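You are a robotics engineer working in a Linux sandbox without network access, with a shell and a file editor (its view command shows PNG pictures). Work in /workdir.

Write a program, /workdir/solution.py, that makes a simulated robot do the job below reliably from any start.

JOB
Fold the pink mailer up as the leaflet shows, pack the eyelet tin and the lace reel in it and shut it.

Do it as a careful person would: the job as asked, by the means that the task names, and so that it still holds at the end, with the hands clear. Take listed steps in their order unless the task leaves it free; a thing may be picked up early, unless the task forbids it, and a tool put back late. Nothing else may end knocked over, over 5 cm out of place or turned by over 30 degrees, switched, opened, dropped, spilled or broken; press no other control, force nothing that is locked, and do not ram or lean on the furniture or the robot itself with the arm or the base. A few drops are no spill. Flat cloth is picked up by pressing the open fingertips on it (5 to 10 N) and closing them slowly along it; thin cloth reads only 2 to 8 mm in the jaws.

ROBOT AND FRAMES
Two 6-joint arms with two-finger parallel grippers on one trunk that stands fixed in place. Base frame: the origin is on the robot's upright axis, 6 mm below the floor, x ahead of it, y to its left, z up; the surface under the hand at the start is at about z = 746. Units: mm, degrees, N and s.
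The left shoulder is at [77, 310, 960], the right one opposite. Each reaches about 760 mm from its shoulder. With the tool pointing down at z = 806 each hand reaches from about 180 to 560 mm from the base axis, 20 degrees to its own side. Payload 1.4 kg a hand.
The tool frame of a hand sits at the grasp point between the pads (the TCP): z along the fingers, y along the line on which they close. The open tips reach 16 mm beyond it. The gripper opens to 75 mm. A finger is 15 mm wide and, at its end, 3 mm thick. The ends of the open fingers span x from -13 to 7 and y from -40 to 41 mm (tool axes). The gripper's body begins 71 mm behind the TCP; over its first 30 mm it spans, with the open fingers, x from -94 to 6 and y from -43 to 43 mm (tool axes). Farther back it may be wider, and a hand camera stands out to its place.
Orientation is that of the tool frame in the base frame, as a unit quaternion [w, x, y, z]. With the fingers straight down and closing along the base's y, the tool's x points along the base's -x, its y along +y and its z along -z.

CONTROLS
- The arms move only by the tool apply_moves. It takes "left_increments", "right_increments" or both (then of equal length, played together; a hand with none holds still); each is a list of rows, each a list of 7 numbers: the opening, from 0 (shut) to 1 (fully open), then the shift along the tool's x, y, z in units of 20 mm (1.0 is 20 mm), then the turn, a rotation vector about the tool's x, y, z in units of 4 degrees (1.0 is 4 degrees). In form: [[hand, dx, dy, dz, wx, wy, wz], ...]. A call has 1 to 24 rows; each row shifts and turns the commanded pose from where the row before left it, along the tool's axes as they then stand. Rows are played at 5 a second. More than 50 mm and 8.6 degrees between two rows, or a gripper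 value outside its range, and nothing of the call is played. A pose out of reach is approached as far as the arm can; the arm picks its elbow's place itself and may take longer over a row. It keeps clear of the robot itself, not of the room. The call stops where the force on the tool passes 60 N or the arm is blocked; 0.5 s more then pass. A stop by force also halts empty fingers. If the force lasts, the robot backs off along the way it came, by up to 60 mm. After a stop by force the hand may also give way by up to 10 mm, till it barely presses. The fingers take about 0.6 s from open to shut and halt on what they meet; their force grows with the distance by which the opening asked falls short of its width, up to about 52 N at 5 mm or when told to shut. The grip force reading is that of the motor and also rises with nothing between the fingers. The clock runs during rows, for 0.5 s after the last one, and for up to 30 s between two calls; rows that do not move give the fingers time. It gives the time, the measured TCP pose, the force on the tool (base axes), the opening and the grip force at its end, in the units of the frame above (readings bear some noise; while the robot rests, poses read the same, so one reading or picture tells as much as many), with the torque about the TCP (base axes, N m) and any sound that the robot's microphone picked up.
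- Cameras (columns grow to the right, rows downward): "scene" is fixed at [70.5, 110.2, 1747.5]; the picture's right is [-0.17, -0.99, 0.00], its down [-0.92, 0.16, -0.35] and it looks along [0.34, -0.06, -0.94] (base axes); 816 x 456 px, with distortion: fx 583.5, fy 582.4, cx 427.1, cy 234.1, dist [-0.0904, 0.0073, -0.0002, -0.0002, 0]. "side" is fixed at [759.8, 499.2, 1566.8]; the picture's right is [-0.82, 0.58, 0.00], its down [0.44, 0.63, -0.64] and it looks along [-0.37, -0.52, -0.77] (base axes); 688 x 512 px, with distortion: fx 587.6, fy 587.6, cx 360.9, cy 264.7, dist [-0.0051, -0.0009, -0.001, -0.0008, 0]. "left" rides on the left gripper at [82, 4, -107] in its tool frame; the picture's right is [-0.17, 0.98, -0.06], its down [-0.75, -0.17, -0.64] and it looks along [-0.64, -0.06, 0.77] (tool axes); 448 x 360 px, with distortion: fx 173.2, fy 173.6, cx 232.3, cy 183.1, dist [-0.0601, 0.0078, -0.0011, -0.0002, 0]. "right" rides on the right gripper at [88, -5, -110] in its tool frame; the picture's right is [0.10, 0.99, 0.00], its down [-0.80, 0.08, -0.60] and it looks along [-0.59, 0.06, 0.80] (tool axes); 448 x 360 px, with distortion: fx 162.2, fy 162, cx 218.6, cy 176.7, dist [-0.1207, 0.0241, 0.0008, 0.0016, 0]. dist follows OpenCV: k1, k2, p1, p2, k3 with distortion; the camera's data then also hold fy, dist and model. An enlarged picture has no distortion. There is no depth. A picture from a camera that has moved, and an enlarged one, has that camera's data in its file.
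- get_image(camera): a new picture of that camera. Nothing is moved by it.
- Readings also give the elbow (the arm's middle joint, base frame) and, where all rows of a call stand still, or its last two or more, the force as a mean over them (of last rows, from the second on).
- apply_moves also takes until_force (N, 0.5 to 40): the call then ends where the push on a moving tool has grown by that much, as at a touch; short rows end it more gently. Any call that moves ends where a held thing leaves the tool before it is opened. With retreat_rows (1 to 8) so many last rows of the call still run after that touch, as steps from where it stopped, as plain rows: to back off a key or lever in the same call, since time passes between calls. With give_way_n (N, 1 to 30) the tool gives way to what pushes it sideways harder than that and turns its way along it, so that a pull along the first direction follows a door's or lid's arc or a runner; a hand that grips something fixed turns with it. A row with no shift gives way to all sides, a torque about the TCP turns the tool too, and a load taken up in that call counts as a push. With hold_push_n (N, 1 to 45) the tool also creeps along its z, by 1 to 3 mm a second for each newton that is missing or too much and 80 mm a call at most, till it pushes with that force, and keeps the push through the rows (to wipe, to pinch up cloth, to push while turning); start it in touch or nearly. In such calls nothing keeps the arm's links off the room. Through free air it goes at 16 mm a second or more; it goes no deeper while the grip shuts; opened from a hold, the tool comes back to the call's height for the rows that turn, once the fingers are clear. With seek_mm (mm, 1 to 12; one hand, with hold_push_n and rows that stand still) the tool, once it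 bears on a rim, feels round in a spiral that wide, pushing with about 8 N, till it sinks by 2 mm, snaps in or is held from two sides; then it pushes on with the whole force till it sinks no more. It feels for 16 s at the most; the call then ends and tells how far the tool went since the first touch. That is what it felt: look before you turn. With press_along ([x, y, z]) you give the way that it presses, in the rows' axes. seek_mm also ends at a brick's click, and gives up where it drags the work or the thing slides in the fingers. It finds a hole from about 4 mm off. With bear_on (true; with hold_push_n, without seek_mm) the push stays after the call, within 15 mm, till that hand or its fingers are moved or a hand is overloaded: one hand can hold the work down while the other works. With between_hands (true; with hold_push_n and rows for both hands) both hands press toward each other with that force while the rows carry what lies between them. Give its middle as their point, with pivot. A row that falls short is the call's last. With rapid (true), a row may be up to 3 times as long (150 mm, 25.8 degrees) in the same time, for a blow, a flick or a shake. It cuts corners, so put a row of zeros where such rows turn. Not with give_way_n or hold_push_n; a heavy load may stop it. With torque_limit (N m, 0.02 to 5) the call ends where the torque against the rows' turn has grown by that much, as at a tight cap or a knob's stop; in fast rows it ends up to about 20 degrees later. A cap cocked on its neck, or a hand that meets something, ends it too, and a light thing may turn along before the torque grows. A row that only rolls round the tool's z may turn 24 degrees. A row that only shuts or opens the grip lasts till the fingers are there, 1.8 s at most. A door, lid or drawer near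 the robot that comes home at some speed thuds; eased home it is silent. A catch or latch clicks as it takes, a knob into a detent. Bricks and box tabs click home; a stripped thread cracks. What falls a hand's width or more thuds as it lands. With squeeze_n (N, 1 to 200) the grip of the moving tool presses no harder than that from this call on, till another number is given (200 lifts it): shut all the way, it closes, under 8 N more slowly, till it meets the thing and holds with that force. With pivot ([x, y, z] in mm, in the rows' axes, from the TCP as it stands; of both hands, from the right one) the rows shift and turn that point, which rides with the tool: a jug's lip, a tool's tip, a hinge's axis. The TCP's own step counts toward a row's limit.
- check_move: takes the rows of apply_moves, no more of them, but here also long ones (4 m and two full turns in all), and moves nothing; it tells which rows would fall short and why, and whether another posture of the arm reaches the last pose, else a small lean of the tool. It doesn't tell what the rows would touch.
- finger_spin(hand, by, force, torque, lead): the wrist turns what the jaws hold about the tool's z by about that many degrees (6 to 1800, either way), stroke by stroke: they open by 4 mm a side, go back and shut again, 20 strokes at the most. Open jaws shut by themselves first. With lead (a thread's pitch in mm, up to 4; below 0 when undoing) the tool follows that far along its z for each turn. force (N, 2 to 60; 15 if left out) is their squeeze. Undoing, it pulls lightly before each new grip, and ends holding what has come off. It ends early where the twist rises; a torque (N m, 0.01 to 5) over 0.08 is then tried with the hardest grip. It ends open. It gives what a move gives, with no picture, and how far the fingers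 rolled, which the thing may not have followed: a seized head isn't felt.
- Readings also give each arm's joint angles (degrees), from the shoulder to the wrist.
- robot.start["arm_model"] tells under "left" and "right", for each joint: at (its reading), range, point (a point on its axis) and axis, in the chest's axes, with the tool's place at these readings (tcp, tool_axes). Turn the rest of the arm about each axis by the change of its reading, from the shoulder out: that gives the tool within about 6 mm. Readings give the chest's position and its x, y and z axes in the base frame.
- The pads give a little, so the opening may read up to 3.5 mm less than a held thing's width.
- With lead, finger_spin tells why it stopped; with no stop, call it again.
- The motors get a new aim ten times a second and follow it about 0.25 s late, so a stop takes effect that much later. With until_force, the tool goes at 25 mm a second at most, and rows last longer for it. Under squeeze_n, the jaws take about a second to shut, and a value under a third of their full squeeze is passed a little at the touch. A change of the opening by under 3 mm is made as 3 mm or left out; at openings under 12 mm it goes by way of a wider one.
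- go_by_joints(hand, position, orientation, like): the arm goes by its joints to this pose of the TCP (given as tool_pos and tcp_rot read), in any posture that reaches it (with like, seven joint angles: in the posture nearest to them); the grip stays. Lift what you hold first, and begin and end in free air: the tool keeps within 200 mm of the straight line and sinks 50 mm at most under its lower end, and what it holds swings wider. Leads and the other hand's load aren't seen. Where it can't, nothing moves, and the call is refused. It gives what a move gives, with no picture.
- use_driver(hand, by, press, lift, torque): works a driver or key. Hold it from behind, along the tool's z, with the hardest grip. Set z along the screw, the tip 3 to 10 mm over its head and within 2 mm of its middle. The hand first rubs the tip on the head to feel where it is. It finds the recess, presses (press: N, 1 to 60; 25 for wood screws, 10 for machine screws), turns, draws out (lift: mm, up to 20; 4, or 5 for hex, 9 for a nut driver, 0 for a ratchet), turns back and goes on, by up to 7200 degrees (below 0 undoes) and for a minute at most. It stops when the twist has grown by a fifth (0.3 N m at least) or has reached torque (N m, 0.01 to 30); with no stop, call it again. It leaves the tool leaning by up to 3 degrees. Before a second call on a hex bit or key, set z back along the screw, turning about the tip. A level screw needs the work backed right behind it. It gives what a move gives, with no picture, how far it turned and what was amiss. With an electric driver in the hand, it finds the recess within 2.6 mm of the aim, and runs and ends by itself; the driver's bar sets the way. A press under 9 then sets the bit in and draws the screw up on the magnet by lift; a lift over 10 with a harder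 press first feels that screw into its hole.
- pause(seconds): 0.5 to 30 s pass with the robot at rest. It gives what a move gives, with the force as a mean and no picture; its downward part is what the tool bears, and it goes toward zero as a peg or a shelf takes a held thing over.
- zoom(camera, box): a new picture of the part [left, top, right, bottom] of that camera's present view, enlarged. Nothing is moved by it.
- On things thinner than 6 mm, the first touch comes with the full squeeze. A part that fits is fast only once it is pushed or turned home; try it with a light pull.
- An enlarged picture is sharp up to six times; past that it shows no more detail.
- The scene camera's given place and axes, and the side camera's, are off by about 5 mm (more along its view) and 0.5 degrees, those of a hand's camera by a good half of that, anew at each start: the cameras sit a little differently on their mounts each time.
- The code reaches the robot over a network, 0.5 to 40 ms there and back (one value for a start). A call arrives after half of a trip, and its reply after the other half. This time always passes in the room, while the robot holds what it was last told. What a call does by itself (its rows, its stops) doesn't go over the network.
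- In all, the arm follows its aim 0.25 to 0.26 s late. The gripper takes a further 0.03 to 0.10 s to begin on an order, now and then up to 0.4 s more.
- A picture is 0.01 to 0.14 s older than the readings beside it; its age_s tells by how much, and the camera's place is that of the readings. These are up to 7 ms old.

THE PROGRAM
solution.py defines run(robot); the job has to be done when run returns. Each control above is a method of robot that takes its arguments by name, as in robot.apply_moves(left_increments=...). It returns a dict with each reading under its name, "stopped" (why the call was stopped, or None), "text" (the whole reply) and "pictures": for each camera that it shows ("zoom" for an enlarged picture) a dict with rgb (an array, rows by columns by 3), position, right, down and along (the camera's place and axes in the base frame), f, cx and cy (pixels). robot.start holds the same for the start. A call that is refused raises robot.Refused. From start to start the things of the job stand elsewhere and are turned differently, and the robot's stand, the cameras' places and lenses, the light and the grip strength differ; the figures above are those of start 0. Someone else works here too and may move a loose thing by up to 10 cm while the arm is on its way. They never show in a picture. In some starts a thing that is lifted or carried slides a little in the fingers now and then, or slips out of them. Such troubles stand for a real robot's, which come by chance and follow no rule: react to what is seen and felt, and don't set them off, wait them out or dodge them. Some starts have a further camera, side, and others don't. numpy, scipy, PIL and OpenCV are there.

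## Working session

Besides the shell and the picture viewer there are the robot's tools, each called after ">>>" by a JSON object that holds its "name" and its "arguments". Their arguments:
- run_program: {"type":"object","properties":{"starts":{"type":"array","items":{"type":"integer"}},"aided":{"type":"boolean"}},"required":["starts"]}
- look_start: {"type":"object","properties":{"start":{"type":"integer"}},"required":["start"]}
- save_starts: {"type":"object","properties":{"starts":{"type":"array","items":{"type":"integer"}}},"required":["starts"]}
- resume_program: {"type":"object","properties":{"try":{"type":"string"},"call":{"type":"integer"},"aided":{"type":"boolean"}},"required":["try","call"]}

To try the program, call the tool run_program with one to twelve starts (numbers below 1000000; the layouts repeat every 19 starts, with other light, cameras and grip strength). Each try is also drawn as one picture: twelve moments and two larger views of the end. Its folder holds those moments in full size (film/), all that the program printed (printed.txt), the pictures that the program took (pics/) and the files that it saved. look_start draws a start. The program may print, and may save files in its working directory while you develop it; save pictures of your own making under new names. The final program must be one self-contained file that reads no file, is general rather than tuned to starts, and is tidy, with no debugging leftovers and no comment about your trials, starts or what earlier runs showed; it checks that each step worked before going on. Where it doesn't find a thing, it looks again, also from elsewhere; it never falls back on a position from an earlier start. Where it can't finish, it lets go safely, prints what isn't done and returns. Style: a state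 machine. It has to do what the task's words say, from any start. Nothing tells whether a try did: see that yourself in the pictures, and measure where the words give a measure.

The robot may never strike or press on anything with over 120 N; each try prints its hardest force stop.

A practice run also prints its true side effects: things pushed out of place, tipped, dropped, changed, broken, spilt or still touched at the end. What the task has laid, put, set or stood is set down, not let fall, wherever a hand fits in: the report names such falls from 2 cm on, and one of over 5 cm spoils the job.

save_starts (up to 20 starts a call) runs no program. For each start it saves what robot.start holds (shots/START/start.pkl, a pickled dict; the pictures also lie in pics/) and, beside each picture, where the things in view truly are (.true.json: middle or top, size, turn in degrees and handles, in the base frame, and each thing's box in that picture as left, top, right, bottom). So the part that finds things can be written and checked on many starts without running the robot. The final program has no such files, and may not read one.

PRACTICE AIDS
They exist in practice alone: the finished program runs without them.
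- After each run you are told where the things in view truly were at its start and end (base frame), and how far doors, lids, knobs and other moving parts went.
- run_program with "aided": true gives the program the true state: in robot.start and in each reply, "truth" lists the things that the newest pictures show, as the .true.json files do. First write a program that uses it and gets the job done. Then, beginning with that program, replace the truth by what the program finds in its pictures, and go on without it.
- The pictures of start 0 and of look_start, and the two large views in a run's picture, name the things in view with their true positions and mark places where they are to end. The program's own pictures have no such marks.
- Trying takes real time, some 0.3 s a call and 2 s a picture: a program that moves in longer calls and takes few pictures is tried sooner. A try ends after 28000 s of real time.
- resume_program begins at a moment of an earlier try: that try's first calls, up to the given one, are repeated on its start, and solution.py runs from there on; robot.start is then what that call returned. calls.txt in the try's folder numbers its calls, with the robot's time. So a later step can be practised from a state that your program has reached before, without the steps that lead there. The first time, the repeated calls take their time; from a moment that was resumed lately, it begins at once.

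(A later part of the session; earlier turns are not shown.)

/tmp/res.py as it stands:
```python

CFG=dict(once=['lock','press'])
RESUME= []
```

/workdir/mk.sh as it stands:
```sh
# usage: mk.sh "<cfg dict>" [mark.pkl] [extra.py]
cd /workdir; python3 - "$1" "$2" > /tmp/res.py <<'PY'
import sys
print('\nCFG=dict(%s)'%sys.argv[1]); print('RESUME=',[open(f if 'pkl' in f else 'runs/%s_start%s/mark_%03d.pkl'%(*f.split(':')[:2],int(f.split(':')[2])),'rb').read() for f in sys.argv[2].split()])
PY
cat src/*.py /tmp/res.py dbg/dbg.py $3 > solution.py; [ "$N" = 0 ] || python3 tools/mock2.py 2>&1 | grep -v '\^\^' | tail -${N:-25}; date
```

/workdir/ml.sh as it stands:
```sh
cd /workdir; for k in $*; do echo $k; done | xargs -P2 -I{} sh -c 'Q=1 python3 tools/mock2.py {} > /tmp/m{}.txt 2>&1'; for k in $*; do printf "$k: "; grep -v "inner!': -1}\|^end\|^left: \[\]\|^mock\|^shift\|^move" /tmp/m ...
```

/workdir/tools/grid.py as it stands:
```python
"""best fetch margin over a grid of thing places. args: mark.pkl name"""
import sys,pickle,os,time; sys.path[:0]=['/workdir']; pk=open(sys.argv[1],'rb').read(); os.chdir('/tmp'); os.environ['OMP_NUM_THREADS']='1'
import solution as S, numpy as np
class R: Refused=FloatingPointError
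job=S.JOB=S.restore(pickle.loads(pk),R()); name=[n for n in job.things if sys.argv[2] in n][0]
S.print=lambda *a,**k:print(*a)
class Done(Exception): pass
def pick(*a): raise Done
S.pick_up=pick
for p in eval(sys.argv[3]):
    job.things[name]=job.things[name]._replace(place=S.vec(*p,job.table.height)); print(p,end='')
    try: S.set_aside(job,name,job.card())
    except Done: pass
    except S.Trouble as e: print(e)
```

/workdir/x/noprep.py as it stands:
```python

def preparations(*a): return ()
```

```bash
cd /workdir && N=0 sh mk.sh "once=['lock','press']" "" x/noprep.py >/dev/null;  python3 tools/mock2.py runs/093_start13/mark_308.pkl | cut -c1-200; N=0 sh mk.sh ""; time sh ml.sh 0 1 3 5 7 9 13 14 18
```

```text
lock the left inner wall
  warn lock_side_wall:1517 roll_side_wall:1468 {'l left inner': -1, 'l flap': -1, 'l lid': 1, 'l left wing': 2}
  warn lock_side_wall:1517 roll_side_wall:1477 {'l left front ear': -1, 'l left back ear': 1}
  warn look:2352 look:975 {'r right front ear': 2}
end
mock time 34
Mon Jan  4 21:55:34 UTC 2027
0:  ((right, (40, 65), 0, 0), 0);(340,-30,0);shift (right, 0);(400,-30,0);set_aside right h15 l38 w49 a0 to [ 650. -220.] -7;(400,-30,0);shift (left, 15);pack_grasp left h-42 l35 w42 a0;pack_grasp right h-2 l35 w49 a0;(390,-30,-5);shift (left, None);
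1: set_aside right h30 l30 w49 a0 to [ 500. -290.] 8; ((left, (40, 65), 0, 0), 0);(340,70,-25) m=-13;shift (left, 0);(340,70,-25) m=-13 4s;  warn fold_back_ear:1189 lift_edge:1129 {r clutter: -3};(340,50,-25) m=-13;(350,90,-25) m=3;shift (left, 0);(350,90,-25) m=3;  warn raise_back_wall:1243 bend_back_wall:1236 {r right wing!: -1};(260,130,35) m=-6;set_aside left h-50 l30 w42 a0 to [370. 380.] -10;(260,130,35) m=-6;shift (left, 0);(260,110,35) m=-6;(350,130,-20) m=3;shift (left, 0);(350,130,-20) m=3 4s;(380,130,-10) m=-19 5s;shift (left, 0);(380,130,-10) m=-19 6s;(360,150,5);set_aside left h14 l30 w42 a0 to [370. 400.] -23;(360,150,5);shift (left, None);(340,150,-5);shift (left, None);(380,110,-30) m=8;shift (right, None);  warn look:2352 look:975 {r right wing!: -1};(420,150,-10) m=7 5s;shift (left, None);(400,30,0) m=9;shift (left, None);pack_grasp left h18 l35 w42 a0;pack_grasp right h1 l35 w49 a0;(350,30,0);shift (left, None);
3: set_aside left h-23 l30 w42 a10 to [610. 230.] -7; ((right, (40, 65), 0, 0), 0);(340,-70,10) m=7 4s;shift (right, 0);(340,-50,0);shift (left, 0);(400,-90,5) 6s;shift (right, 0);pack_grasp left h-7 l35 w42 a0;  warn pack:1937 carry_out:1857 {l clutter: 2};pack_grasp right h-3 l35 w49 a0;(390,-30,0);shift (left, None);
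5: set_aside right h40 l30 w49 a0 to [ 520. -280.] 5; ((right, (40, 65), 0, 0), 0);(330,-90,15) 4s;shift (right, 0);calibrate anew;(400,-30,0);shift (right, 0);pack_grasp left h-57 l35 w42 a0;pack_grasp right h2 l35 w49 a0;(380,-30,0);shift (left, None);
7:  ((right, (40, 65), 0, -10), 0);(310,-30,15) m=7 7s;set_aside left h-57 l30 w42 a0 to [530. 170.] 7;(310,-30,15) m=7 5s;shift (right, 0);(370,-30,-5);shift (right, 0);(320,10,15);set_aside left h-15 l30 w42 a0 to [510. 320.] 3;(320,10,15);shift (right, 0);(400,-10,0);shift (left, 15);pack_grasp left h3 l35 w42 a0;pack_grasp right h-101 l35 w49 a0 m=-2;(390,-30,0);shift (left, None);
9: set_aside right h96 l38 w42 a0 to [ 610. -340.] 1; ((right, (40, 65), 0, 0), 0);(340,-50,5);shift (right, 0);calibrate anew;(400,-70,5) 5s;shift (right, 0);pack_grasp right h-4 l35 w42 a0;pack_grasp right h-15 l35 w49 a0;(390,-10,0);shift (left, None);(370,-30,0);shift (left, None);
13: set_aside right h-39 l30 w42 a0 to [ 530. -220.] 5; ((left, (40, 65), 0, 0), 0);(360,-10,-15);shift (left, 15);calibrate anew;(410,10,-5) 6s;shift (left, 15);pack_grasp right h10 l35 w42 a0;pack_grasp left h3 l35 w49 a0;(380,-30,0);shift (left, None);
14:  ((left, (40, 65), 0, 0), 0);(340,-30,0);shift (left, 0);calibrate anew;(400,-30,0);set_aside right h109 l30 w42 a0 to [ 500. -290.] 9;(400,-30,0);shift (right, 0);pack_grasp right h1 l35 w42 a0;pack_grasp left h-3 l35 w49 a0;(380,-30,0);shift (left, None);
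18:  ((right, (40, 65), 0, 0), 0);(340,50,-10) m=-0 5s;shift (right, 0);(340,50,-10) m=-0 5s;(340,50,-10) m=1;(360,10,-25);shift (right, 0);  warn raise_back_wall:1243 bend_back_wall:1236 {r right wing!: -1};(340,70,-10) m=7;shift (right, 0);(370,-10,-35);shift (right, 0);  warn raise_back_wall:1243 bend_back_wall:1236 {r right wing!: -1};(410,70,-10) m=-1 10s;set_aside left h54 l30 w42 a0 to [560. 240.] 7;(410,70,-10) m=-1 8s;shift (left, 15);(410,70,-10) m=-1 9s;(430,90,-15);set_aside left h-7 l30 w42 a0 to [620. 310.] 3;(430,90,-15);shift (left, None);(380,50,-25);shift (right, None);  warn look:2352 look:975 {r right wing!: 2};(400,90,0);shift (left, None);pack_grasp left h1 l35 w42 a0;pack_grasp right h6 l35 w49 a0;(390,-30,0);shift (left, None);
real	4m58.950s
user	7m47.950s
sys	0m1.644s
```

```bash
cd /workdir
N=0 sh mk.sh "trace=['shut'],cams=('side',),zoom=(75,(0,0,90))"
```

```text
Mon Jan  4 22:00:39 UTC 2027
```

>>> {"name": "run_program", "arguments": {"starts": [114,20,24,33,35,36,37,26,32,47,31,25], "aided": true}}

```text
start 114: the program ran to its end; ended at 938 s after 422 calls; force stops 0; side effects: none; picture: runs/100_start114/film.png
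truly, at the start (base frame, mm): pink mailer middle [334.0, -16.0, 748.0], turned -101.0 degrees; eyelet tin middle [511.0, 215.0, 754.0], turned -42.0 degrees; pink mailer inside top [338.0, -17.0, 749.0], turned -101.0 degrees; lace reel middle [435.0, -224.0, 755.0], turned 5.0 degrees; spacer strip middle [227.0, 436.0, 759.0], turned 12.0 degrees; board rest middle [239.0, 494.0, 752.0], turned -6.0 degrees; spacer strip middle [240.0, 534.0, 759.0], turned -12.0 degrees; spacer strip middle [237.0, 389.0, 759.0], turned 12.0 degrees; spacer strip middle [178.0, 485.0, 755.0], turned -26.0 degrees; book back board middle [359.0, 513.0, 769.0], turned -78.0 degrees; spacer strip middle [197.0, 577.0, 756.0], turned 12.0 degrees; book page middle [276.0, 301.0, 760.0], turned -78.0 degrees; book page middle [356.0, 318.0, 760.0], turned -78.0 degrees; board rest middle [316.0, 310.0, 751.0], turned -78.0 degrees; yellow baby t-shirt middle [488.0, -456.0, 768.0], its own corners (two of the hem, then the upper outer ends) [[445.0, -546.0, 748.0], [491.0, -521.0, 768.0], [596.0, -514.0, 749.0], [432.0, -373.0, 747.0]], the middle of its top edge [579.0, -466.0, 754.0], 26% lying open; thumb nut middle [421.0, 359.0, 752.0], turned 143.0 degrees
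truly, at the end (base frame, mm): pink mailer middle [399.0, -47.0, 748.0], turned -90.0 degrees; eyelet tin middle [398.0, -17.0, 757.0], turned -2.0 degrees; pink mailer inside top [403.0, -47.0, 749.0], turned -90.0 degrees; lace reel middle [401.0, -79.0, 758.0], turned -2.0 degrees; thumb nut middle [466.0, 308.0, 752.0], turned 102.0 degrees; pink mailer left wall top middle [398.0, 28.0, 809.0], turned to 84.3 degrees (shut 90.0, open 0.0); pink mailer right wall top middle [399.0, -122.0, 809.0], turned to 87.2 degrees (shut 90.0, open 0.0); book page middle [356.0, 318.0, 760.0], turned -78.0 degrees; pink mailer left outer wall middle [398.0, 31.0, 779.0], turned to 89.6 degrees (shut 90.0, open 0.0); pink mailer right outer wall middle [399.0, -126.0, 779.0], turned to 89.5 degrees (shut 90.0, open 0.0); pink mailer left back ear middle [425.0, 28.0, 776.0], turned to 90.0 degrees (shut 90.0, open 0.0); pink mailer right back ear middle [426.0, -122.0, 776.0], turned to 89.4 degrees (shut 90.0, open 0.0); pink mailer left inner wall middle [398.0, 24.0, 780.0], turned to 95.0 degrees (shut 90.0, open 0.0); pink mailer right inner wall middle [399.0, -119.0, 779.0], turned to 92.1 degrees (shut 90.0, open 0.0); pink mailer left front ear middle [370.0, 28.0, 777.0], turned to 89.9 degrees (shut 90.0, open 0.0); board rest middle [316.0, 310.0, 751.0], turned -78.0 degrees
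truly, parts that move: pink mailer left inner wall turns from 90 (shut) to 0 (open) degrees: -0 at the start, -0 to 109.9 on the way, 95 at the end; pink mailer left wall top turns from 90 (shut) to 0 (open) degrees: -0 at the start, -0 to 97.6 on the way, 84.3 at the end; pink mailer left outer wall turns from 90 (shut) to 0 (open) degrees: -0 at the start, -0 to 91 on the way, 89.6 at the end; pink mailer left back ear turns from 90 (shut) to 0 (open) degrees: 0 at the start, 0 to 172 on the way, 90 at the end; pink mailer left front ear turns from 90 (shut) to 0 (open) degrees: -0 at the start, -26.1 to 172 on the way, 89.9 at the end; pink mailer left lid wing turns from 90 (shut) to 0 (open) degrees: 0 at the start, -1.5 to 172 on the way, 100 at the end; pink mailer back wall turns from 90 (shut) to 0 (open) degrees: -0 at the start, -0 to 91.3 on the way, 89.7 at the end; pink mailer lid turns from 90 (shut) to 0 (open) degrees: -0 at the start, -4.1 to 91.5 on the way, 91.5 at the end
left: [] front=89 back=90 lid=92 flap=88 lfe=90 lbe=90 lw=100 lo=90 lt=84 li=95 rfe=89 rbe=89 rw=98 ro=90 rt=87 ri=92

start 20: the program ran to its end; ended at 1016 s after 480 calls; force stops 0; side effects: none; picture: runs/100_start20/film.png
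truly, at the start (base frame, mm): pink mailer middle [266.0, 50.0, 742.0], turned -93.0 degrees; eyelet tin middle [370.0, 323.0, 749.0], turned -50.0 degrees; pink mailer inside top [270.0, 50.0, 744.0], turned -93.0 degrees; lace reel middle [392.0, -189.0, 750.0], turned 140.0 degrees; pink mailer left inner wall middle [275.0, 226.0, 742.0], turned to -0.0 degrees (shut 90.0, open 0.0); pink mailer right back ear middle [340.0, -49.0, 742.0], turned to 0.0 degrees (shut 90.0, open 0.0); pink mailer left wall top middle [273.0, 193.0, 742.0], turned to -0.0 degrees (shut 90.0, open 0.0); pink mailer right wall top middle [260.0, -92.0, 742.0], turned to -0.0 degrees (shut 90.0, open 0.0); pink mailer right inner wall middle [258.0, -125.0, 742.0], turned to -0.0 degrees (shut 90.0, open 0.0); pink mailer right outer wall middle [261.0, -58.0, 742.0], turned to -0.0 degrees (shut 90.0, open 0.0); pink mailer left outer wall middle [271.0, 159.0, 742.0], turned to -0.0 degrees (shut 90.0, open 0.0); pink mailer left back ear middle [349.0, 143.0, 742.0], turned to 0.0 degrees (shut 90.0, open 0.0); pink mailer right lid wing middle [419.0, -46.0, 742.0], turned to 0.0 degrees (shut 90.0, open 0.0); pink mailer right front ear middle [184.0, -42.0, 742.0], turned to -0.0 degrees (shut 90.0, open 0.0); pink mailer back wall middle [346.0, 47.0, 742.0], turned to -0.0 degrees (shut 90.0, open 0.0); pink mailer left front ear middle [193.0, 150.0, 742.0], turned to -0.0 degrees (shut 90.0, open 0.0)
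truly, at the end (base frame, mm): pink mailer middle [382.0, -18.0, 743.0], turned -88.0 degrees; eyelet tin middle [383.0, 13.0, 752.0], turned 0.0 degrees; pink mailer inside top [386.0, -18.0, 744.0], turned -88.0 degrees; lace reel middle [380.0, -45.0, 754.0], turned 124.0 degrees; yellow baby t-shirt middle [341.0, -371.0, 762.0], its own corners (two of the hem, then the upper outer ends) [[293.0, -458.0, 743.0], [340.0, -437.0, 763.0], [446.0, -436.0, 744.0], [291.0, -285.0, 742.0]], the middle of its top edge [431.0, -387.0, 749.0], 26% lying open; pink mailer left wall top middle [379.0, 57.0, 803.0], turned to 94.8 degrees (shut 90.0, open 0.0); pink mailer right wall top middle [384.0, -93.0, 804.0], turned to 86.2 degrees (shut 90.0, open 0.0); pink mailer left outer wall middle [379.0, 60.0, 773.0], turned to 89.6 degrees (shut 90.0, open 0.0); pink mailer left back ear middle [406.0, 58.0, 771.0], turned to 89.4 degrees (shut 90.0, open 0.0); mailer leaflet middle [612.0, 201.0, 874.0], turned -69.0 degrees; pink mailer right outer wall middle [384.0, -97.0, 773.0], turned to 89.6 degrees (shut 90.0, open 0.0); pink mailer left inner wall middle [380.0, 53.0, 773.0], turned to 84.5 degrees (shut 90.0, open 0.0); pink mailer right back ear middle [411.0, -92.0, 771.0], turned to 90.0 degrees (shut 90.0, open 0.0); pink mailer left lid wing middle [381.0, 47.0, 779.0], turned to 95.8 degrees (shut 90.0, open 0.0); pink mailer right inner wall middle [384.0, -89.0, 774.0], turned to 93.1 degrees (shut 90.0, open 0.0); pink mailer left front ear middle [351.0, 56.0, 772.0], turned to 89.4 degrees (shut 90.0, open 0.0)
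truly, parts that move: pink mailer left inner wall turns from 90 (shut) to 0 (open) degrees: -0 at the start, -0 to 108.8 on the way, 84.5 at the end; pink mailer right back ear turns from 90 (shut) to 0 (open) degrees: 0 at the start, 0 to 172 on the way, 90 at the end; pink mailer left wall top turns from 90 (shut) to 0 (open) degrees: -0 at the start, -0 to 95.1 on the way, 94.8 at the end; pink mailer right wall top turns from 90 (shut) to 0 (open) degrees: -0 at the start, -0 to 98.7 on the way, 86.2 at the end; pink mailer right inner wall turns from 90 (shut) to 0 (open) degrees: -0 at the start, -0 to 110.1 on the way, 93.1 at the end; pink mailer right outer wall turns from 90 (shut) to 0 (open) degrees: -0 at the start, -0 to 90.7 on the way, 89.6 at the end; pink mailer left outer wall turns from 90 (shut) to 0 (open) degrees: -0 at the start, -0 to 90.8 on the way, 89.6 at the end; pink mailer left back ear turns from 90 (shut) to 0 (open) degrees: 0 at the start, 0 to 172 on the way, 89.4 at the end
left: [] front=89 back=91 lid=92 flap=88 lfe=89 lbe=89 lw=96 lo=90 lt=95 li=84 rfe=90 rbe=90 rw=98 ro=90 rt=86 ri=93

start 24: the program ran to its end; ended at 1123 s after 534 calls; force stops 0; side effects: none; picture: runs/100_start24/film.png
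truly, at the start (base frame, mm): pink mailer middle [234.0, 114.0, 734.0], turned -90.0 degrees; eyelet tin middle [370.0, 318.0, 741.0], turned -57.0 degrees; pink mailer inside top [238.0, 114.0, 736.0], turned -90.0 degrees; lace reel middle [479.0, 22.0, 741.0], turned 160.0 degrees; yellow baby t-shirt middle [372.0, -384.0, 754.0], its own corners (two of the hem, then the upper outer ends) [[325.0, -472.0, 734.0], [372.0, -450.0, 755.0], [477.0, -446.0, 736.0], [319.0, -299.0, 734.0]], the middle of its top edge [462.0, -398.0, 741.0], 26% lying open; book page middle [255.0, 405.0, 746.0], turned -77.0 degrees; rose button middle [376.0, 397.0, 740.0], turned 149.0 degrees; pink mailer left inner wall middle [233.0, 290.0, 734.0], turned to -0.0 degrees (shut 90.0, open 0.0); thumb nut middle [332.0, 436.0, 738.0], turned 47.0 degrees; board rest middle [215.0, 396.0, 738.0], turned -77.0 degrees; pink mailer left wall top middle [233.0, 257.0, 734.0], turned to -0.0 degrees (shut 90.0, open 0.0); book page middle [175.0, 387.0, 746.0], turned -77.0 degrees; pink mailer left back ear middle [311.0, 211.0, 734.0], turned to 0.0 degrees (shut 90.0, open 0.0); pink mailer left outer wall middle [233.0, 223.0, 734.0], turned to -0.0 degrees (shut 90.0, open 0.0); thumb nut middle [373.0, 478.0, 738.0], turned 63.0 degrees; pink mailer left lid wing middle [390.0, 204.0, 734.0], turned to 0.0 degrees (shut 90.0, open 0.0)
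truly, at the end (base frame, mm): pink mailer middle [374.0, -21.0, 734.0], turned -91.0 degrees; eyelet tin middle [374.0, 11.0, 744.0], turned -2.0 degrees; pink mailer inside top [378.0, -21.0, 736.0], turned -91.0 degrees; lace reel middle [374.0, -51.0, 744.0], turned -165.0 degrees; yellow baby t-shirt middle [372.0, -384.0, 754.0], its own corners (two of the hem, then the upper outer ends) [[325.0, -472.0, 734.0], [372.0, -450.0, 755.0], [477.0, -446.0, 736.0], [319.0, -299.0, 734.0]], the middle of its top edge [462.0, -398.0, 741.0], 26% lying open; pink mailer left wall top middle [375.0, 54.0, 795.0], turned to 94.8 degrees (shut 90.0, open 0.0); pink mailer right wall top middle [372.0, -96.0, 795.0], turned to 88.1 degrees (shut 90.0, open 0.0); pink mailer left outer wall middle [375.0, 57.0, 765.0], turned to 89.6 degrees (shut 90.0, open 0.0); pink mailer left back ear middle [402.0, 53.0, 763.0], turned to 89.4 degrees (shut 90.0, open 0.0); pink mailer right outer wall middle [372.0, -100.0, 765.0], turned to 89.6 degrees (shut 90.0, open 0.0); pink mailer left inner wall middle [375.0, 50.0, 765.0], turned to 84.5 degrees (shut 90.0, open 0.0); pink mailer right back ear middle [399.0, -97.0, 763.0], turned to 90.0 degrees (shut 90.0, open 0.0); pink mailer left front ear middle [347.0, 54.0, 764.0], turned to 89.4 degrees (shut 90.0, open 0.0); pink mailer left lid wing middle [376.0, 43.0, 771.0], turned to 97.8 degrees (shut 90.0, open 0.0); pink mailer right inner wall middle [372.0, -93.0, 766.0], turned to 91.2 degrees (shut 90.0, open 0.0); pink mailer right lid wing middle [374.0, -85.0, 771.0], turned to 98.6 degrees (shut 90.0, open 0.0)
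truly, parts that move: pink mailer left inner wall turns from 90 (shut) to 0 (open) degrees: -0 at the start, -0 to 109.7 on the way, 84.5 at the end; pink mailer left wall top turns from 90 (shut) to 0 (open) degrees: -0 at the start, -0 to 95 on the way, 94.8 at the end; pink mailer left back ear turns from 90 (shut) to 0 (open) degrees: 0 at the start, 0 to 172 on the way, 89.4 at the end; pink mailer left outer wall turns from 90 (shut) to 0 (open) degrees: -0 at the start, -0 to 90.9 on the way, 89.6 at the end; pink mailer left lid wing turns from 90 (shut) to 0 (open) degrees: 0 at the start, 0 to 168 on the way, 97.8 at the end; pink mailer left front ear turns from 90 (shut) to 0 (open) degrees: -0 at the start, -16.7 to 172 on the way, 89.4 at the end; pink mailer back wall turns from 90 (shut) to 0 (open) degrees: -0 at the start, -0 to 91.3 on the way, 91.3 at the end; pink mailer lid turns from 90 (shut) to 0 (open) degrees: -0 at the start, -3.6 to 91.5 on the way, 91.5 at the end
left: [] front=89 back=91 lid=92 flap=88 lfe=89 lbe=89 lw=98 lo=90 lt=95 li=84 rfe=90 rbe=90 rw=99 ro=90 rt=88 ri=91

start 33: the program ran to its end; ended at 1013 s after 480 calls; force stops 0; side effects: none; picture: runs/100_start33/film.png
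truly, at the start (base frame, mm): pink mailer middle [324.0, 67.0, 738.0], turned -96.0 degrees; eyelet tin middle [473.0, -219.0, 746.0], turned -71.0 degrees; pink mailer inside top [328.0, 66.0, 740.0], turned -96.0 degrees; lace reel middle [494.0, 256.0, 745.0], turned 87.0 degrees; yellow baby t-shirt middle [420.0, -443.0, 758.0], its own corners (two of the hem, then the upper outer ends) [[376.0, -532.0, 738.0], [422.0, -508.0, 759.0], [527.0, -502.0, 740.0], [366.0, -359.0, 738.0]], the middle of its top edge [511.0, -454.0, 745.0], 26% lying open; spacer strip middle [173.0, 475.0, 749.0], turned 4.0 degrees; board rest middle [184.0, 506.0, 742.0], turned 24.0 degrees; spacer strip middle [156.0, 511.0, 749.0], turned 3.0 degrees; spacer strip middle [184.0, 404.0, 747.0], turned 11.0 degrees; book back board middle [307.0, 529.0, 760.0], turned -79.0 degrees; spacer strip middle [137.0, 574.0, 749.0], turned 6.0 degrees; spacer strip middle [146.0, 598.0, 749.0], turned 11.0 degrees; thumb nut middle [389.0, 450.0, 743.0], turned 114.0 degrees; book page middle [230.0, 313.0, 750.0], turned -87.0 degrees; thumb nut middle [391.0, 406.0, 743.0], turned 110.0 degrees; board rest middle [277.0, 315.0, 742.0], turned -87.0 degrees
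truly, at the end (base frame, mm): pink mailer middle [390.0, -26.0, 738.0], turned -90.0 degrees; eyelet tin middle [391.0, -59.0, 749.0], turned -3.0 degrees; pink mailer inside top [394.0, -26.0, 740.0], turned -90.0 degrees; lace reel middle [399.0, 0.0, 748.0], turned 90.0 degrees; pink mailer left wall top middle [389.0, 49.0, 799.0], turned to 94.9 degrees (shut 90.0, open 0.0); pink mailer right wall top middle [390.0, -101.0, 799.0], turned to 87.3 degrees (shut 90.0, open 0.0); book page middle [323.0, 316.0, 750.0], turned -88.0 degrees; pink mailer left outer wall middle [389.0, 53.0, 769.0], turned to 89.6 degrees (shut 90.0, open 0.0); pink mailer right outer wall middle [390.0, -104.0, 769.0], turned to 89.5 degrees (shut 90.0, open 0.0); pink mailer left back ear middle [416.0, 50.0, 767.0], turned to 89.4 degrees (shut 90.0, open 0.0); pink mailer right back ear middle [417.0, -101.0, 767.0], turned to 89.4 degrees (shut 90.0, open 0.0); pink mailer left inner wall middle [390.0, 46.0, 769.0], turned to 84.4 degrees (shut 90.0, open 0.0); pink mailer right inner wall middle [390.0, -97.0, 770.0], turned to 92.0 degrees (shut 90.0, open 0.0); pink mailer left lid wing middle [391.0, 39.0, 775.0], turned to 96.4 degrees (shut 90.0, open 0.0); pink mailer left front ear middle [361.0, 49.0, 768.0], turned to 89.4 degrees (shut 90.0, open 0.0); pink mailer right lid wing middle [392.0, -90.0, 775.0], turned to 98.0 degrees (shut 90.0, open 0.0)
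truly, parts that move: pink mailer left inner wall turns from 90 (shut) to 0 (open) degrees: -0 at the start, -0 to 108.6 on the way, 84.4 at the end; pink mailer left wall top turns from 90 (shut) to 0 (open) degrees: -0 at the start, -0 to 95 on the way, 94.9 at the end; pink mailer left outer wall turns from 90 (shut) to 0 (open) degrees: -0 at the start, -1 to 91.2 on the way, 89.6 at the end; pink mailer left back ear turns from 90 (shut) to 0 (open) degrees: 0 at the start, 0 to 172 on the way, 89.4 at the end; pink mailer left front ear turns from 90 (shut) to 0 (open) degrees: -0 at the start, -21.3 to 172 on the way, 89.4 at the end; pink mailer left lid wing turns from 90 (shut) to 0 (open) degrees: 0 at the start, -1.3 to 166.2 on the way, 96.4 at the end; pink mailer back wall turns from 90 (shut) to 0 (open) degrees: -0 at the start, -0.1 to 91.3 on the way, 91.3 at the end; pink mailer lid turns from 90 (shut) to 0 (open) degrees: -0 at the start, -4 to 91.5 on the way, 91.5 at the end
left: [] front=89 back=91 lid=92 flap=88 lfe=89 lbe=89 lw=96 lo=90 lt=95 li=84 rfe=89 rbe=89 rw=98 ro=90 rt=87 ri=92

start 35: the program ran to its end; ended at 1056 s after 505 calls; force stops 0; side effects: none; picture: runs/100_start35/film.png
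truly, at the start (base frame, mm): pink mailer middle [435.0, -28.0, 736.0], turned -73.0 degrees; eyelet tin middle [622.0, 224.0, 742.0], turned -160.0 degrees; pink mailer inside top [439.0, -27.0, 737.0], turned -73.0 degrees; lace reel middle [619.0, -188.0, 744.0], turned 49.0 degrees; spacer strip middle [303.0, 453.0, 746.0], turned 18.0 degrees; spacer strip middle [298.0, 478.0, 746.0], turned 11.0 degrees; spacer strip middle [294.0, 517.0, 746.0], turned 0.0 degrees; board rest middle [281.0, 533.0, 739.0], turned 11.0 degrees; book page middle [301.0, 338.0, 748.0], turned -135.0 degrees; spacer strip middle [272.0, 580.0, 746.0], turned 11.0 degrees; spacer strip middle [264.0, 627.0, 746.0], turned 11.0 degrees; board rest middle [334.0, 304.0, 739.0], turned -135.0 degrees; thumb nut middle [444.0, 424.0, 740.0], turned 156.0 degrees; book back board middle [424.0, 560.0, 758.0], turned -79.0 degrees; book page middle [367.0, 270.0, 748.0], turned -135.0 degrees; thumb nut middle [507.0, 417.0, 740.0], turned 72.0 degrees
truly, at the end (base frame, mm): pink mailer middle [392.0, -18.0, 736.0], turned -81.0 degrees; eyelet tin middle [388.0, 17.0, 745.0], turned -171.0 degrees; pink mailer inside top [396.0, -17.0, 737.0], turned -81.0 degrees; lace reel middle [394.0, -44.0, 747.0], turned 48.0 degrees; book page middle [367.0, 270.0, 748.0], turned -135.0 degrees; board rest middle [334.0, 304.0, 739.0], turned -135.0 degrees; pink mailer right wall top middle [404.0, -92.0, 797.0], turned to 86.9 degrees (shut 90.0, open 0.0); pink mailer left wall top middle [380.0, 57.0, 797.0], turned to 87.6 degrees (shut 90.0, open 0.0); pink mailer right outer wall middle [404.0, -95.0, 766.0], turned to 89.5 degrees (shut 90.0, open 0.0); pink mailer left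 back ear middle [406.0, 61.0, 764.0], turned to 90.1 degrees (shut 90.0, open 0.0); pink mailer left outer wall middle [379.0, 60.0, 766.0], turned to 89.6 degrees (shut 90.0, open 0.0); book page middle [301.0, 338.0, 748.0], turned -135.0 degrees; pink mailer right inner wall middle [403.0, -88.0, 767.0], turned to 92.4 degrees (shut 90.0, open 0.0); pink mailer left inner wall middle [380.0, 53.0, 767.0], turned to 91.7 degrees (shut 90.0, open 0.0); pink mailer right back ear middle [430.0, -87.0, 764.0], turned to 89.4 degrees (shut 90.0, open 0.0); pink mailer right lid wing middle [403.0, -80.0, 772.0], turned to 99.5 degrees (shut 90.0, open 0.0)
truly, parts that move: pink mailer left inner wall turns from 90 (shut) to 0 (open) degrees: -0 at the start, -0 to 109 on the way, 91.7 at the end; pink mailer left wall top turns from 90 (shut) to 0 (open) degrees: -0 at the start, -0 to 97.3 on the way, 87.6 at the end; pink mailer left outer wall turns from 90 (shut) to 0 (open) degrees: -0 at the start, -0 to 91.2 on the way, 89.6 at the end; pink mailer left back ear turns from 90 (shut) to 0 (open) degrees: 0 at the start, 0 to 172 on the way, 90.1 at the end; pink mailer left front ear turns from 90 (shut) to 0 (open) degrees: -0 at the start, -23.7 to 172 on the way, 90.3 at the end; pink mailer left lid wing turns from 90 (shut) to 0 (open) degrees: 0 at the start, 0 to 167.5 on the way, 95.8 at the end; pink mailer back wall turns from 90 (shut) to 0 (open) degrees: -0 at the start, -0 to 91.3 on the way, 91.3 at the end; pink mailer front wall turns from 90 (shut) to 0 (open) degrees: 0 at the start, 0 to 144.9 on the way, 89.1 at the end
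left: [] front=89 back=91 lid=92 flap=88 lfe=90 lbe=90 lw=96 lo=90 lt=88 li=92 rfe=89 rbe=89 rw=100 ro=90 rt=87 ri=92

start 36: the program ran to its end; ended at 1118 s after 533 calls; force stops 0; side effects: none; picture: runs/100_start36/film.png
truly, at the start (base frame, mm): pink mailer middle [390.0, 85.0, 742.0], turned -95.0 degrees; eyelet tin middle [589.0, 230.0, 749.0], turned 172.0 degrees; pink mailer inside top [394.0, 85.0, 743.0], turned -95.0 degrees; lace reel middle [491.0, -199.0, 750.0], turned -46.0 degrees; yellow baby t-shirt middle [426.0, -413.0, 762.0], its own corners (two of the hem, then the upper outer ends) [[362.0, -489.0, 742.0], [412.0, -477.0, 762.0], [516.0, -497.0, 743.0], [393.0, -319.0, 741.0]], the middle of its top edge [511.0, -447.0, 749.0], 26% lying open; pink mailer left front ear middle [321.0, 188.0, 742.0], turned to -0.0 degrees (shut 90.0, open 0.0); pink mailer left wall top middle [403.0, 227.0, 742.0], turned to -0.0 degrees (shut 90.0, open 0.0); pink mailer left outer wall middle [400.0, 194.0, 742.0], turned to -0.0 degrees (shut 90.0, open 0.0); pink mailer left inner wall middle [406.0, 260.0, 742.0], turned to -0.0 degrees (shut 90.0, open 0.0); book page middle [373.0, 369.0, 754.0], turned -80.0 degrees; pink mailer front wall middle [312.0, 92.0, 742.0], turned to 0.0 degrees (shut 90.0, open 0.0); pink mailer left back ear middle [476.0, 174.0, 742.0], turned to 0.0 degrees (shut 90.0, open 0.0); board rest middle [420.0, 376.0, 746.0], turned -80.0 degrees; book page middle [467.0, 384.0, 754.0], turned -80.0 degrees; pink mailer back wall middle [470.0, 78.0, 742.0], turned to -0.0 degrees (shut 90.0, open 0.0); pink mailer right front ear middle [304.0, -4.0, 742.0], turned to -0.0 degrees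 (shut 90.0, open 0.0)
truly, at the end (base frame, mm): pink mailer middle [406.0, -18.0, 742.0], turned -92.0 degrees; eyelet tin middle [409.0, 14.0, 752.0], turned 177.0 degrees; lace reel middle [410.0, -46.0, 753.0], turned -64.0 degrees; pink mailer left wall top middle [410.0, 57.0, 803.0], turned to 94.9 degrees (shut 90.0, open 0.0); pink mailer right wall top middle [403.0, -93.0, 803.0], turned to 88.0 degrees (shut 90.0, open 0.0); yellow baby t-shirt middle [426.0, -413.0, 762.0], its own corners (two of the hem, then the upper outer ends) [[362.0, -489.0, 742.0], [412.0, -477.0, 762.0], [516.0, -497.0, 743.0], [393.0, -319.0, 741.0]], the middle of its top edge [511.0, -447.0, 749.0], 26% lying open; pink mailer left outer wall middle [410.0, 61.0, 773.0], turned to 89.6 degrees (shut 90.0, open 0.0); pink mailer right outer wall middle [403.0, -96.0, 773.0], turned to 89.6 degrees (shut 90.0, open 0.0); pink mailer right back ear middle [430.0, -94.0, 770.0], turned to 89.7 degrees (shut 90.0, open 0.0); book page middle [373.0, 369.0, 754.0], turned -80.0 degrees; pink mailer left back ear middle [437.0, 56.0, 770.0], turned to 89.4 degrees (shut 90.0, open 0.0); board rest middle [420.0, 376.0, 746.0], turned -80.0 degrees; book page middle [467.0, 384.0, 754.0], turned -80.0 degrees; pink mailer left inner wall middle [409.0, 54.0, 773.0], turned to 84.4 degrees (shut 90.0, open 0.0); pink mailer right inner wall middle [403.0, -89.0, 773.0], turned to 91.3 degrees (shut 90.0, open 0.0); pink mailer left front ear middle [382.0, 59.0, 771.0], turned to 89.4 degrees (shut 90.0, open 0.0)
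truly, parts that move: pink mailer left front ear turns from 90 (shut) to 0 (open) degrees: -0 at the start, -27.9 to 172 on the way, 89.4 at the end; pink mailer left wall top turns from 90 (shut) to 0 (open) degrees: -0 at the start, -0 to 98.2 on the way, 94.9 at the end; pink mailer left outer wall turns from 90 (shut) to 0 (open) degrees: -0 at the start, -0 to 90.9 on the way, 89.6 at the end; pink mailer left inner wall turns from 90 (shut) to 0 (open) degrees: -0 at the start, -0 to 109.6 on the way, 84.4 at the end; pink mailer front wall turns from 90 (shut) to 0 (open) degrees: 0 at the start, 0 to 146.7 on the way, 89.2 at the end; pink mailer left back ear turns from 90 (shut) to 0 (open) degrees: 0 at the start, 0 to 172 on the way, 89.4 at the end; pink mailer back wall turns from 90 (shut) to 0 (open) degrees: -0 at the start, -0.1 to 91.3 on the way, 91.3 at the end; pink mailer right front ear turns from 90 (shut) to 0 (open) degrees: -0 at the start, -27.9 to 172 on the way, 89.4 at the end
left: [] front=89 back=91 lid=92 flap=88 lfe=89 lbe=89 lw=98 lo=90 lt=95 li=84 rfe=89 rbe=90 rw=97 ro=90 rt=88 ri=91

start 37: the program ran to its end; ended at 934 s after 441 calls; force stops 0; side effects: none; picture: runs/100_start37/film.png
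truly, at the start (base frame, mm): pink mailer middle [304.0, 71.0, 734.0], turned -125.0 degrees; eyelet tin middle [524.0, 195.0, 742.0], turned -126.0 degrees; pink mailer inside top [307.0, 69.0, 736.0], turned -125.0 degrees; lace reel middle [372.0, -297.0, 742.0], turned 16.0 degrees; pink mailer left wall top middle [386.0, 188.0, 734.0], turned to -0.0 degrees (shut 90.0, open 0.0); pink mailer left front ear middle [295.0, 195.0, 734.0], turned to -0.0 degrees (shut 90.0, open 0.0); pink mailer left outer wall middle [366.0, 161.0, 734.0], turned to -0.0 degrees (shut 90.0, open 0.0); pink mailer left inner wall middle [405.0, 215.0, 734.0], turned to -0.0 degrees (shut 90.0, open 0.0); book page middle [388.0, 314.0, 747.0], turned -105.0 degrees; pink mailer right back ear middle [312.0, -52.0, 734.0], turned to 0.0 degrees (shut 90.0, open 0.0); pink mailer right lid wing middle [381.0, -92.0, 734.0], turned to 0.0 degrees (shut 90.0, open 0.0); board rest middle [343.0, 326.0, 738.0], turned -105.0 degrees; book page middle [298.0, 338.0, 747.0], turned -105.0 degrees; pink mailer left back ear middle [423.0, 105.0, 734.0], turned to 0.0 degrees (shut 90.0, open 0.0); pink mailer right inner wall middle [202.0, -72.0, 734.0], turned to -0.0 degrees (shut 90.0, open 0.0); pink mailer right wall top middle [221.0, -45.0, 734.0], turned to -0.0 degrees (shut 90.0, open 0.0)
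truly, at the end (base frame, mm): pink mailer middle [351.0, -73.0, 734.0], turned -81.0 degrees; eyelet tin middle [497.0, 236.0, 742.0], turned 172.0 degrees; pink mailer inside top [355.0, -73.0, 736.0], turned -81.0 degrees; lace reel middle [372.0, -297.0, 742.0], turned 16.0 degrees; pink mailer left lid wing middle [386.0, 23.0, 843.0], turned to -0.6 degrees (shut 90.0, open 0.0); pink mailer right lid wing middle [415.0, -153.0, 843.0], turned to -0.7 degrees (shut 90.0, open 0.0); book page middle [388.0, 314.0, 747.0], turned -105.0 degrees; pink mailer right wall top middle [363.0, -147.0, 796.0], turned to 88.3 degrees (shut 90.0, open 0.0); pink mailer left wall top middle [339.0, 1.0, 796.0], turned to 80.2 degrees (shut 90.0, open 0.0); pink mailer left back ear middle [366.0, 5.0, 764.0], turned to 89.6 degrees (shut 90.0, open 0.0); pink mailer right outer wall middle [364.0, -151.0, 765.0], turned to 89.5 degrees (shut 90.0, open 0.0); pink mailer left outer wall middle [338.0, 4.0, 765.0], turned to 89.6 degrees (shut 90.0, open 0.0); yellow baby t-shirt middle [266.0, -436.0, 754.0], its own corners (two of the hem, then the upper outer ends) [[193.0, -504.0, 735.0], [245.0, -498.0, 755.0], [345.0, -530.0, 736.0], [245.0, -339.0, 734.0]], the middle of its top edge [347.0, -479.0, 741.0], 26% lying open; pink mailer right front ear middle [336.0, -152.0, 764.0], turned to 89.4 degrees (shut 90.0, open 0.0); board rest middle [343.0, 326.0, 738.0], turned -105.0 degrees; pink mailer right inner wall middle [362.0, -144.0, 766.0], turned to 91.1 degrees (shut 90.0, open 0.0)
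truly, parts that move: pink mailer left wall top turns from 90 (shut) to 0 (open) degrees: -0 at the start, -0 to 97.8 on the way, 80.2 at the end; pink mailer left front ear turns from 90 (shut) to 0 (open) degrees: -0 at the start, -23.7 to 172 on the way, 89.4 at the end; pink mailer left outer wall turns from 90 (shut) to 0 (open) degrees: -0 at the start, -0 to 91.2 on the way, 89.6 at the end; pink mailer left inner wall turns from 90 (shut) to 0 (open) degrees: -0 at the start, -0 to 108.8 on the way, 99 at the end; pink mailer right back ear turns from 90 (shut) to 0 (open) degrees: 0 at the start, 0 to 172 on the way, 89.4 at the end; pink mailer right lid wing turns from 90 (shut) to 0 (open) degrees: 0 at the start, -0.7 to 0.2 on the way, -0.7 at the end; pink mailer left back ear turns from 90 (shut) to 0 (open) degrees: 0 at the start, 0 to 172 on the way, 89.6 at the end; pink mailer right inner wall turns from 90 (shut) to 0 (open) degrees: -0 at the start, -0 to 108.5 on the way, 91.1 at the end
left: ['pack the eyelet tin'] front=89 back=89 lfe=89 lbe=90 lo=90 lt=80 li=99 rfe=89 rbe=89 ro=90 rt=88 ri=91

start 26: the program ran to its end; ended at 1154 s after 569 calls; force stops 0; side effects: none; picture: runs/100_start26/film.png
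truly, at the start (base frame, mm): pink mailer middle [268.0, -76.0, 735.0], turned -128.0 degrees; eyelet tin middle [466.0, 153.0, 742.0], turned 123.0 degrees; pink mailer inside top [271.0, -79.0, 736.0], turned -128.0 degrees; lace reel middle [230.0, -335.0, 742.0], turned -101.0 degrees; pink mailer left front ear middle [266.0, 48.0, 735.0], turned to -0.0 degrees (shut 90.0, open 0.0); pink mailer left outer wall middle [335.0, 9.0, 735.0], turned to -0.0 degrees (shut 90.0, open 0.0); pink mailer left wall top middle [356.0, 36.0, 735.0], turned to -0.0 degrees (shut 90.0, open 0.0); pink mailer front wall middle [206.0, -27.0, 735.0], turned to 0.0 degrees (shut 90.0, open 0.0); pink mailer left inner wall middle [377.0, 62.0, 735.0], turned to -0.0 degrees (shut 90.0, open 0.0); pink mailer right lid wing middle [336.0, -244.0, 735.0], turned to 0.0 degrees (shut 90.0, open 0.0); pink mailer right back ear middle [269.0, -200.0, 735.0], turned to 0.0 degrees (shut 90.0, open 0.0); pink mailer left back ear middle [389.0, -49.0, 735.0], turned to 0.0 degrees (shut 90.0, open 0.0); pink mailer back wall middle [330.0, -126.0, 735.0], turned to -0.0 degrees (shut 90.0, open 0.0); pink mailer right wall top middle [179.0, -189.0, 735.0], turned to -0.0 degrees (shut 90.0, open 0.0); pink mailer lid middle [391.0, -174.0, 735.0], turned to -0.0 degrees (shut 90.0, open 0.0); pink mailer right outer wall middle [200.0, -162.0, 735.0], turned to -0.0 degrees (shut 90.0, open 0.0)
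truly, at the end (base frame, mm): pink mailer middle [380.0, -54.0, 735.0], turned -86.0 degrees; eyelet tin middle [523.0, 170.0, 742.0], turned 163.0 degrees; pink mailer inside top [384.0, -53.0, 736.0], turned -86.0 degrees; lace reel middle [230.0, -335.0, 742.0], turned -101.0 degrees; book page middle [387.0, 262.0, 747.0], turned -98.0 degrees; pink mailer right inner wall middle [394.0, -229.0, 736.0], turned to 0.9 degrees (shut 90.0, open 0.0); pink mailer right wall top middle [391.0, -196.0, 735.0], turned to 0.8 degrees (shut 90.0, open 0.0); pink mailer left wall top middle [371.0, 71.0, 780.0], turned to 11.2 degrees (shut 90.0, open 0.0); pink mailer left inner wall middle [372.0, 53.0, 804.0], turned to 77.1 degrees (shut 90.0, open 0.0); board rest middle [340.0, 269.0, 738.0], turned -98.0 degrees; thumb nut middle [516.0, 239.0, 739.0], turned 58.0 degrees; pink mailer left lid wing middle [492.0, 44.0, 818.0], turned to -1.4 degrees (shut 90.0, open 0.0); pink mailer right outer wall middle [389.0, -162.0, 735.0], turned to 0.4 degrees (shut 90.0, open 0.0); pink mailer right lid wing middle [505.0, -134.0, 818.0], turned to -1.3 degrees (shut 90.0, open 0.0); pink mailer right back ear middle [439.0, -127.0, 770.0], turned to 82.3 degrees (shut 90.0, open 0.0); book page middle [294.0, 276.0, 747.0], turned -98.0 degrees
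truly, parts that move: pink mailer left front ear turns from 90 (shut) to 0 (open) degrees: -0 at the start, -25.7 to 172 on the way, 101.7 at the end; pink mailer left outer wall turns from 90 (shut) to 0 (open) degrees: -0 at the start, -0 to 91 on the way, 43.4 at the end; pink mailer left wall top turns from 90 (shut) to 0 (open) degrees: -0 at the start, -8.2 to 93.6 on the way, 11.2 at the end; pink mailer front wall turns from 90 (shut) to 0 (open) degrees: 0 at the start, 0 to 145.7 on the way, 85.4 at the end; pink mailer left inner wall turns from 90 (shut) to 0 (open) degrees: -0 at the start, -0 to 138.1 on the way, 77.1 at the end; pink mailer right lid wing turns from 90 (shut) to 0 (open) degrees: 0 at the start, -4.5 to 0 on the way, -1.3 at the end; pink mailer right back ear turns from 90 (shut) to 0 (open) degrees: 0 at the start, 0 to 172 on the way, 82.3 at the end; pink mailer left back ear turns from 90 (shut) to 0 (open) degrees: 0 at the start, 0 to 172 on the way, 97.3 at the end
left: ['lock the left inner wall'] front=85 back=84 lid=4 flap=37 lfe=102 lbe=97 lo=43 lt=11 li=77 rfe=99 rbe=82

start 32: the program ran to its end; ended at 1131 s after 531 calls; force stops 0; side effects: none; picture: runs/100_start32/film.png
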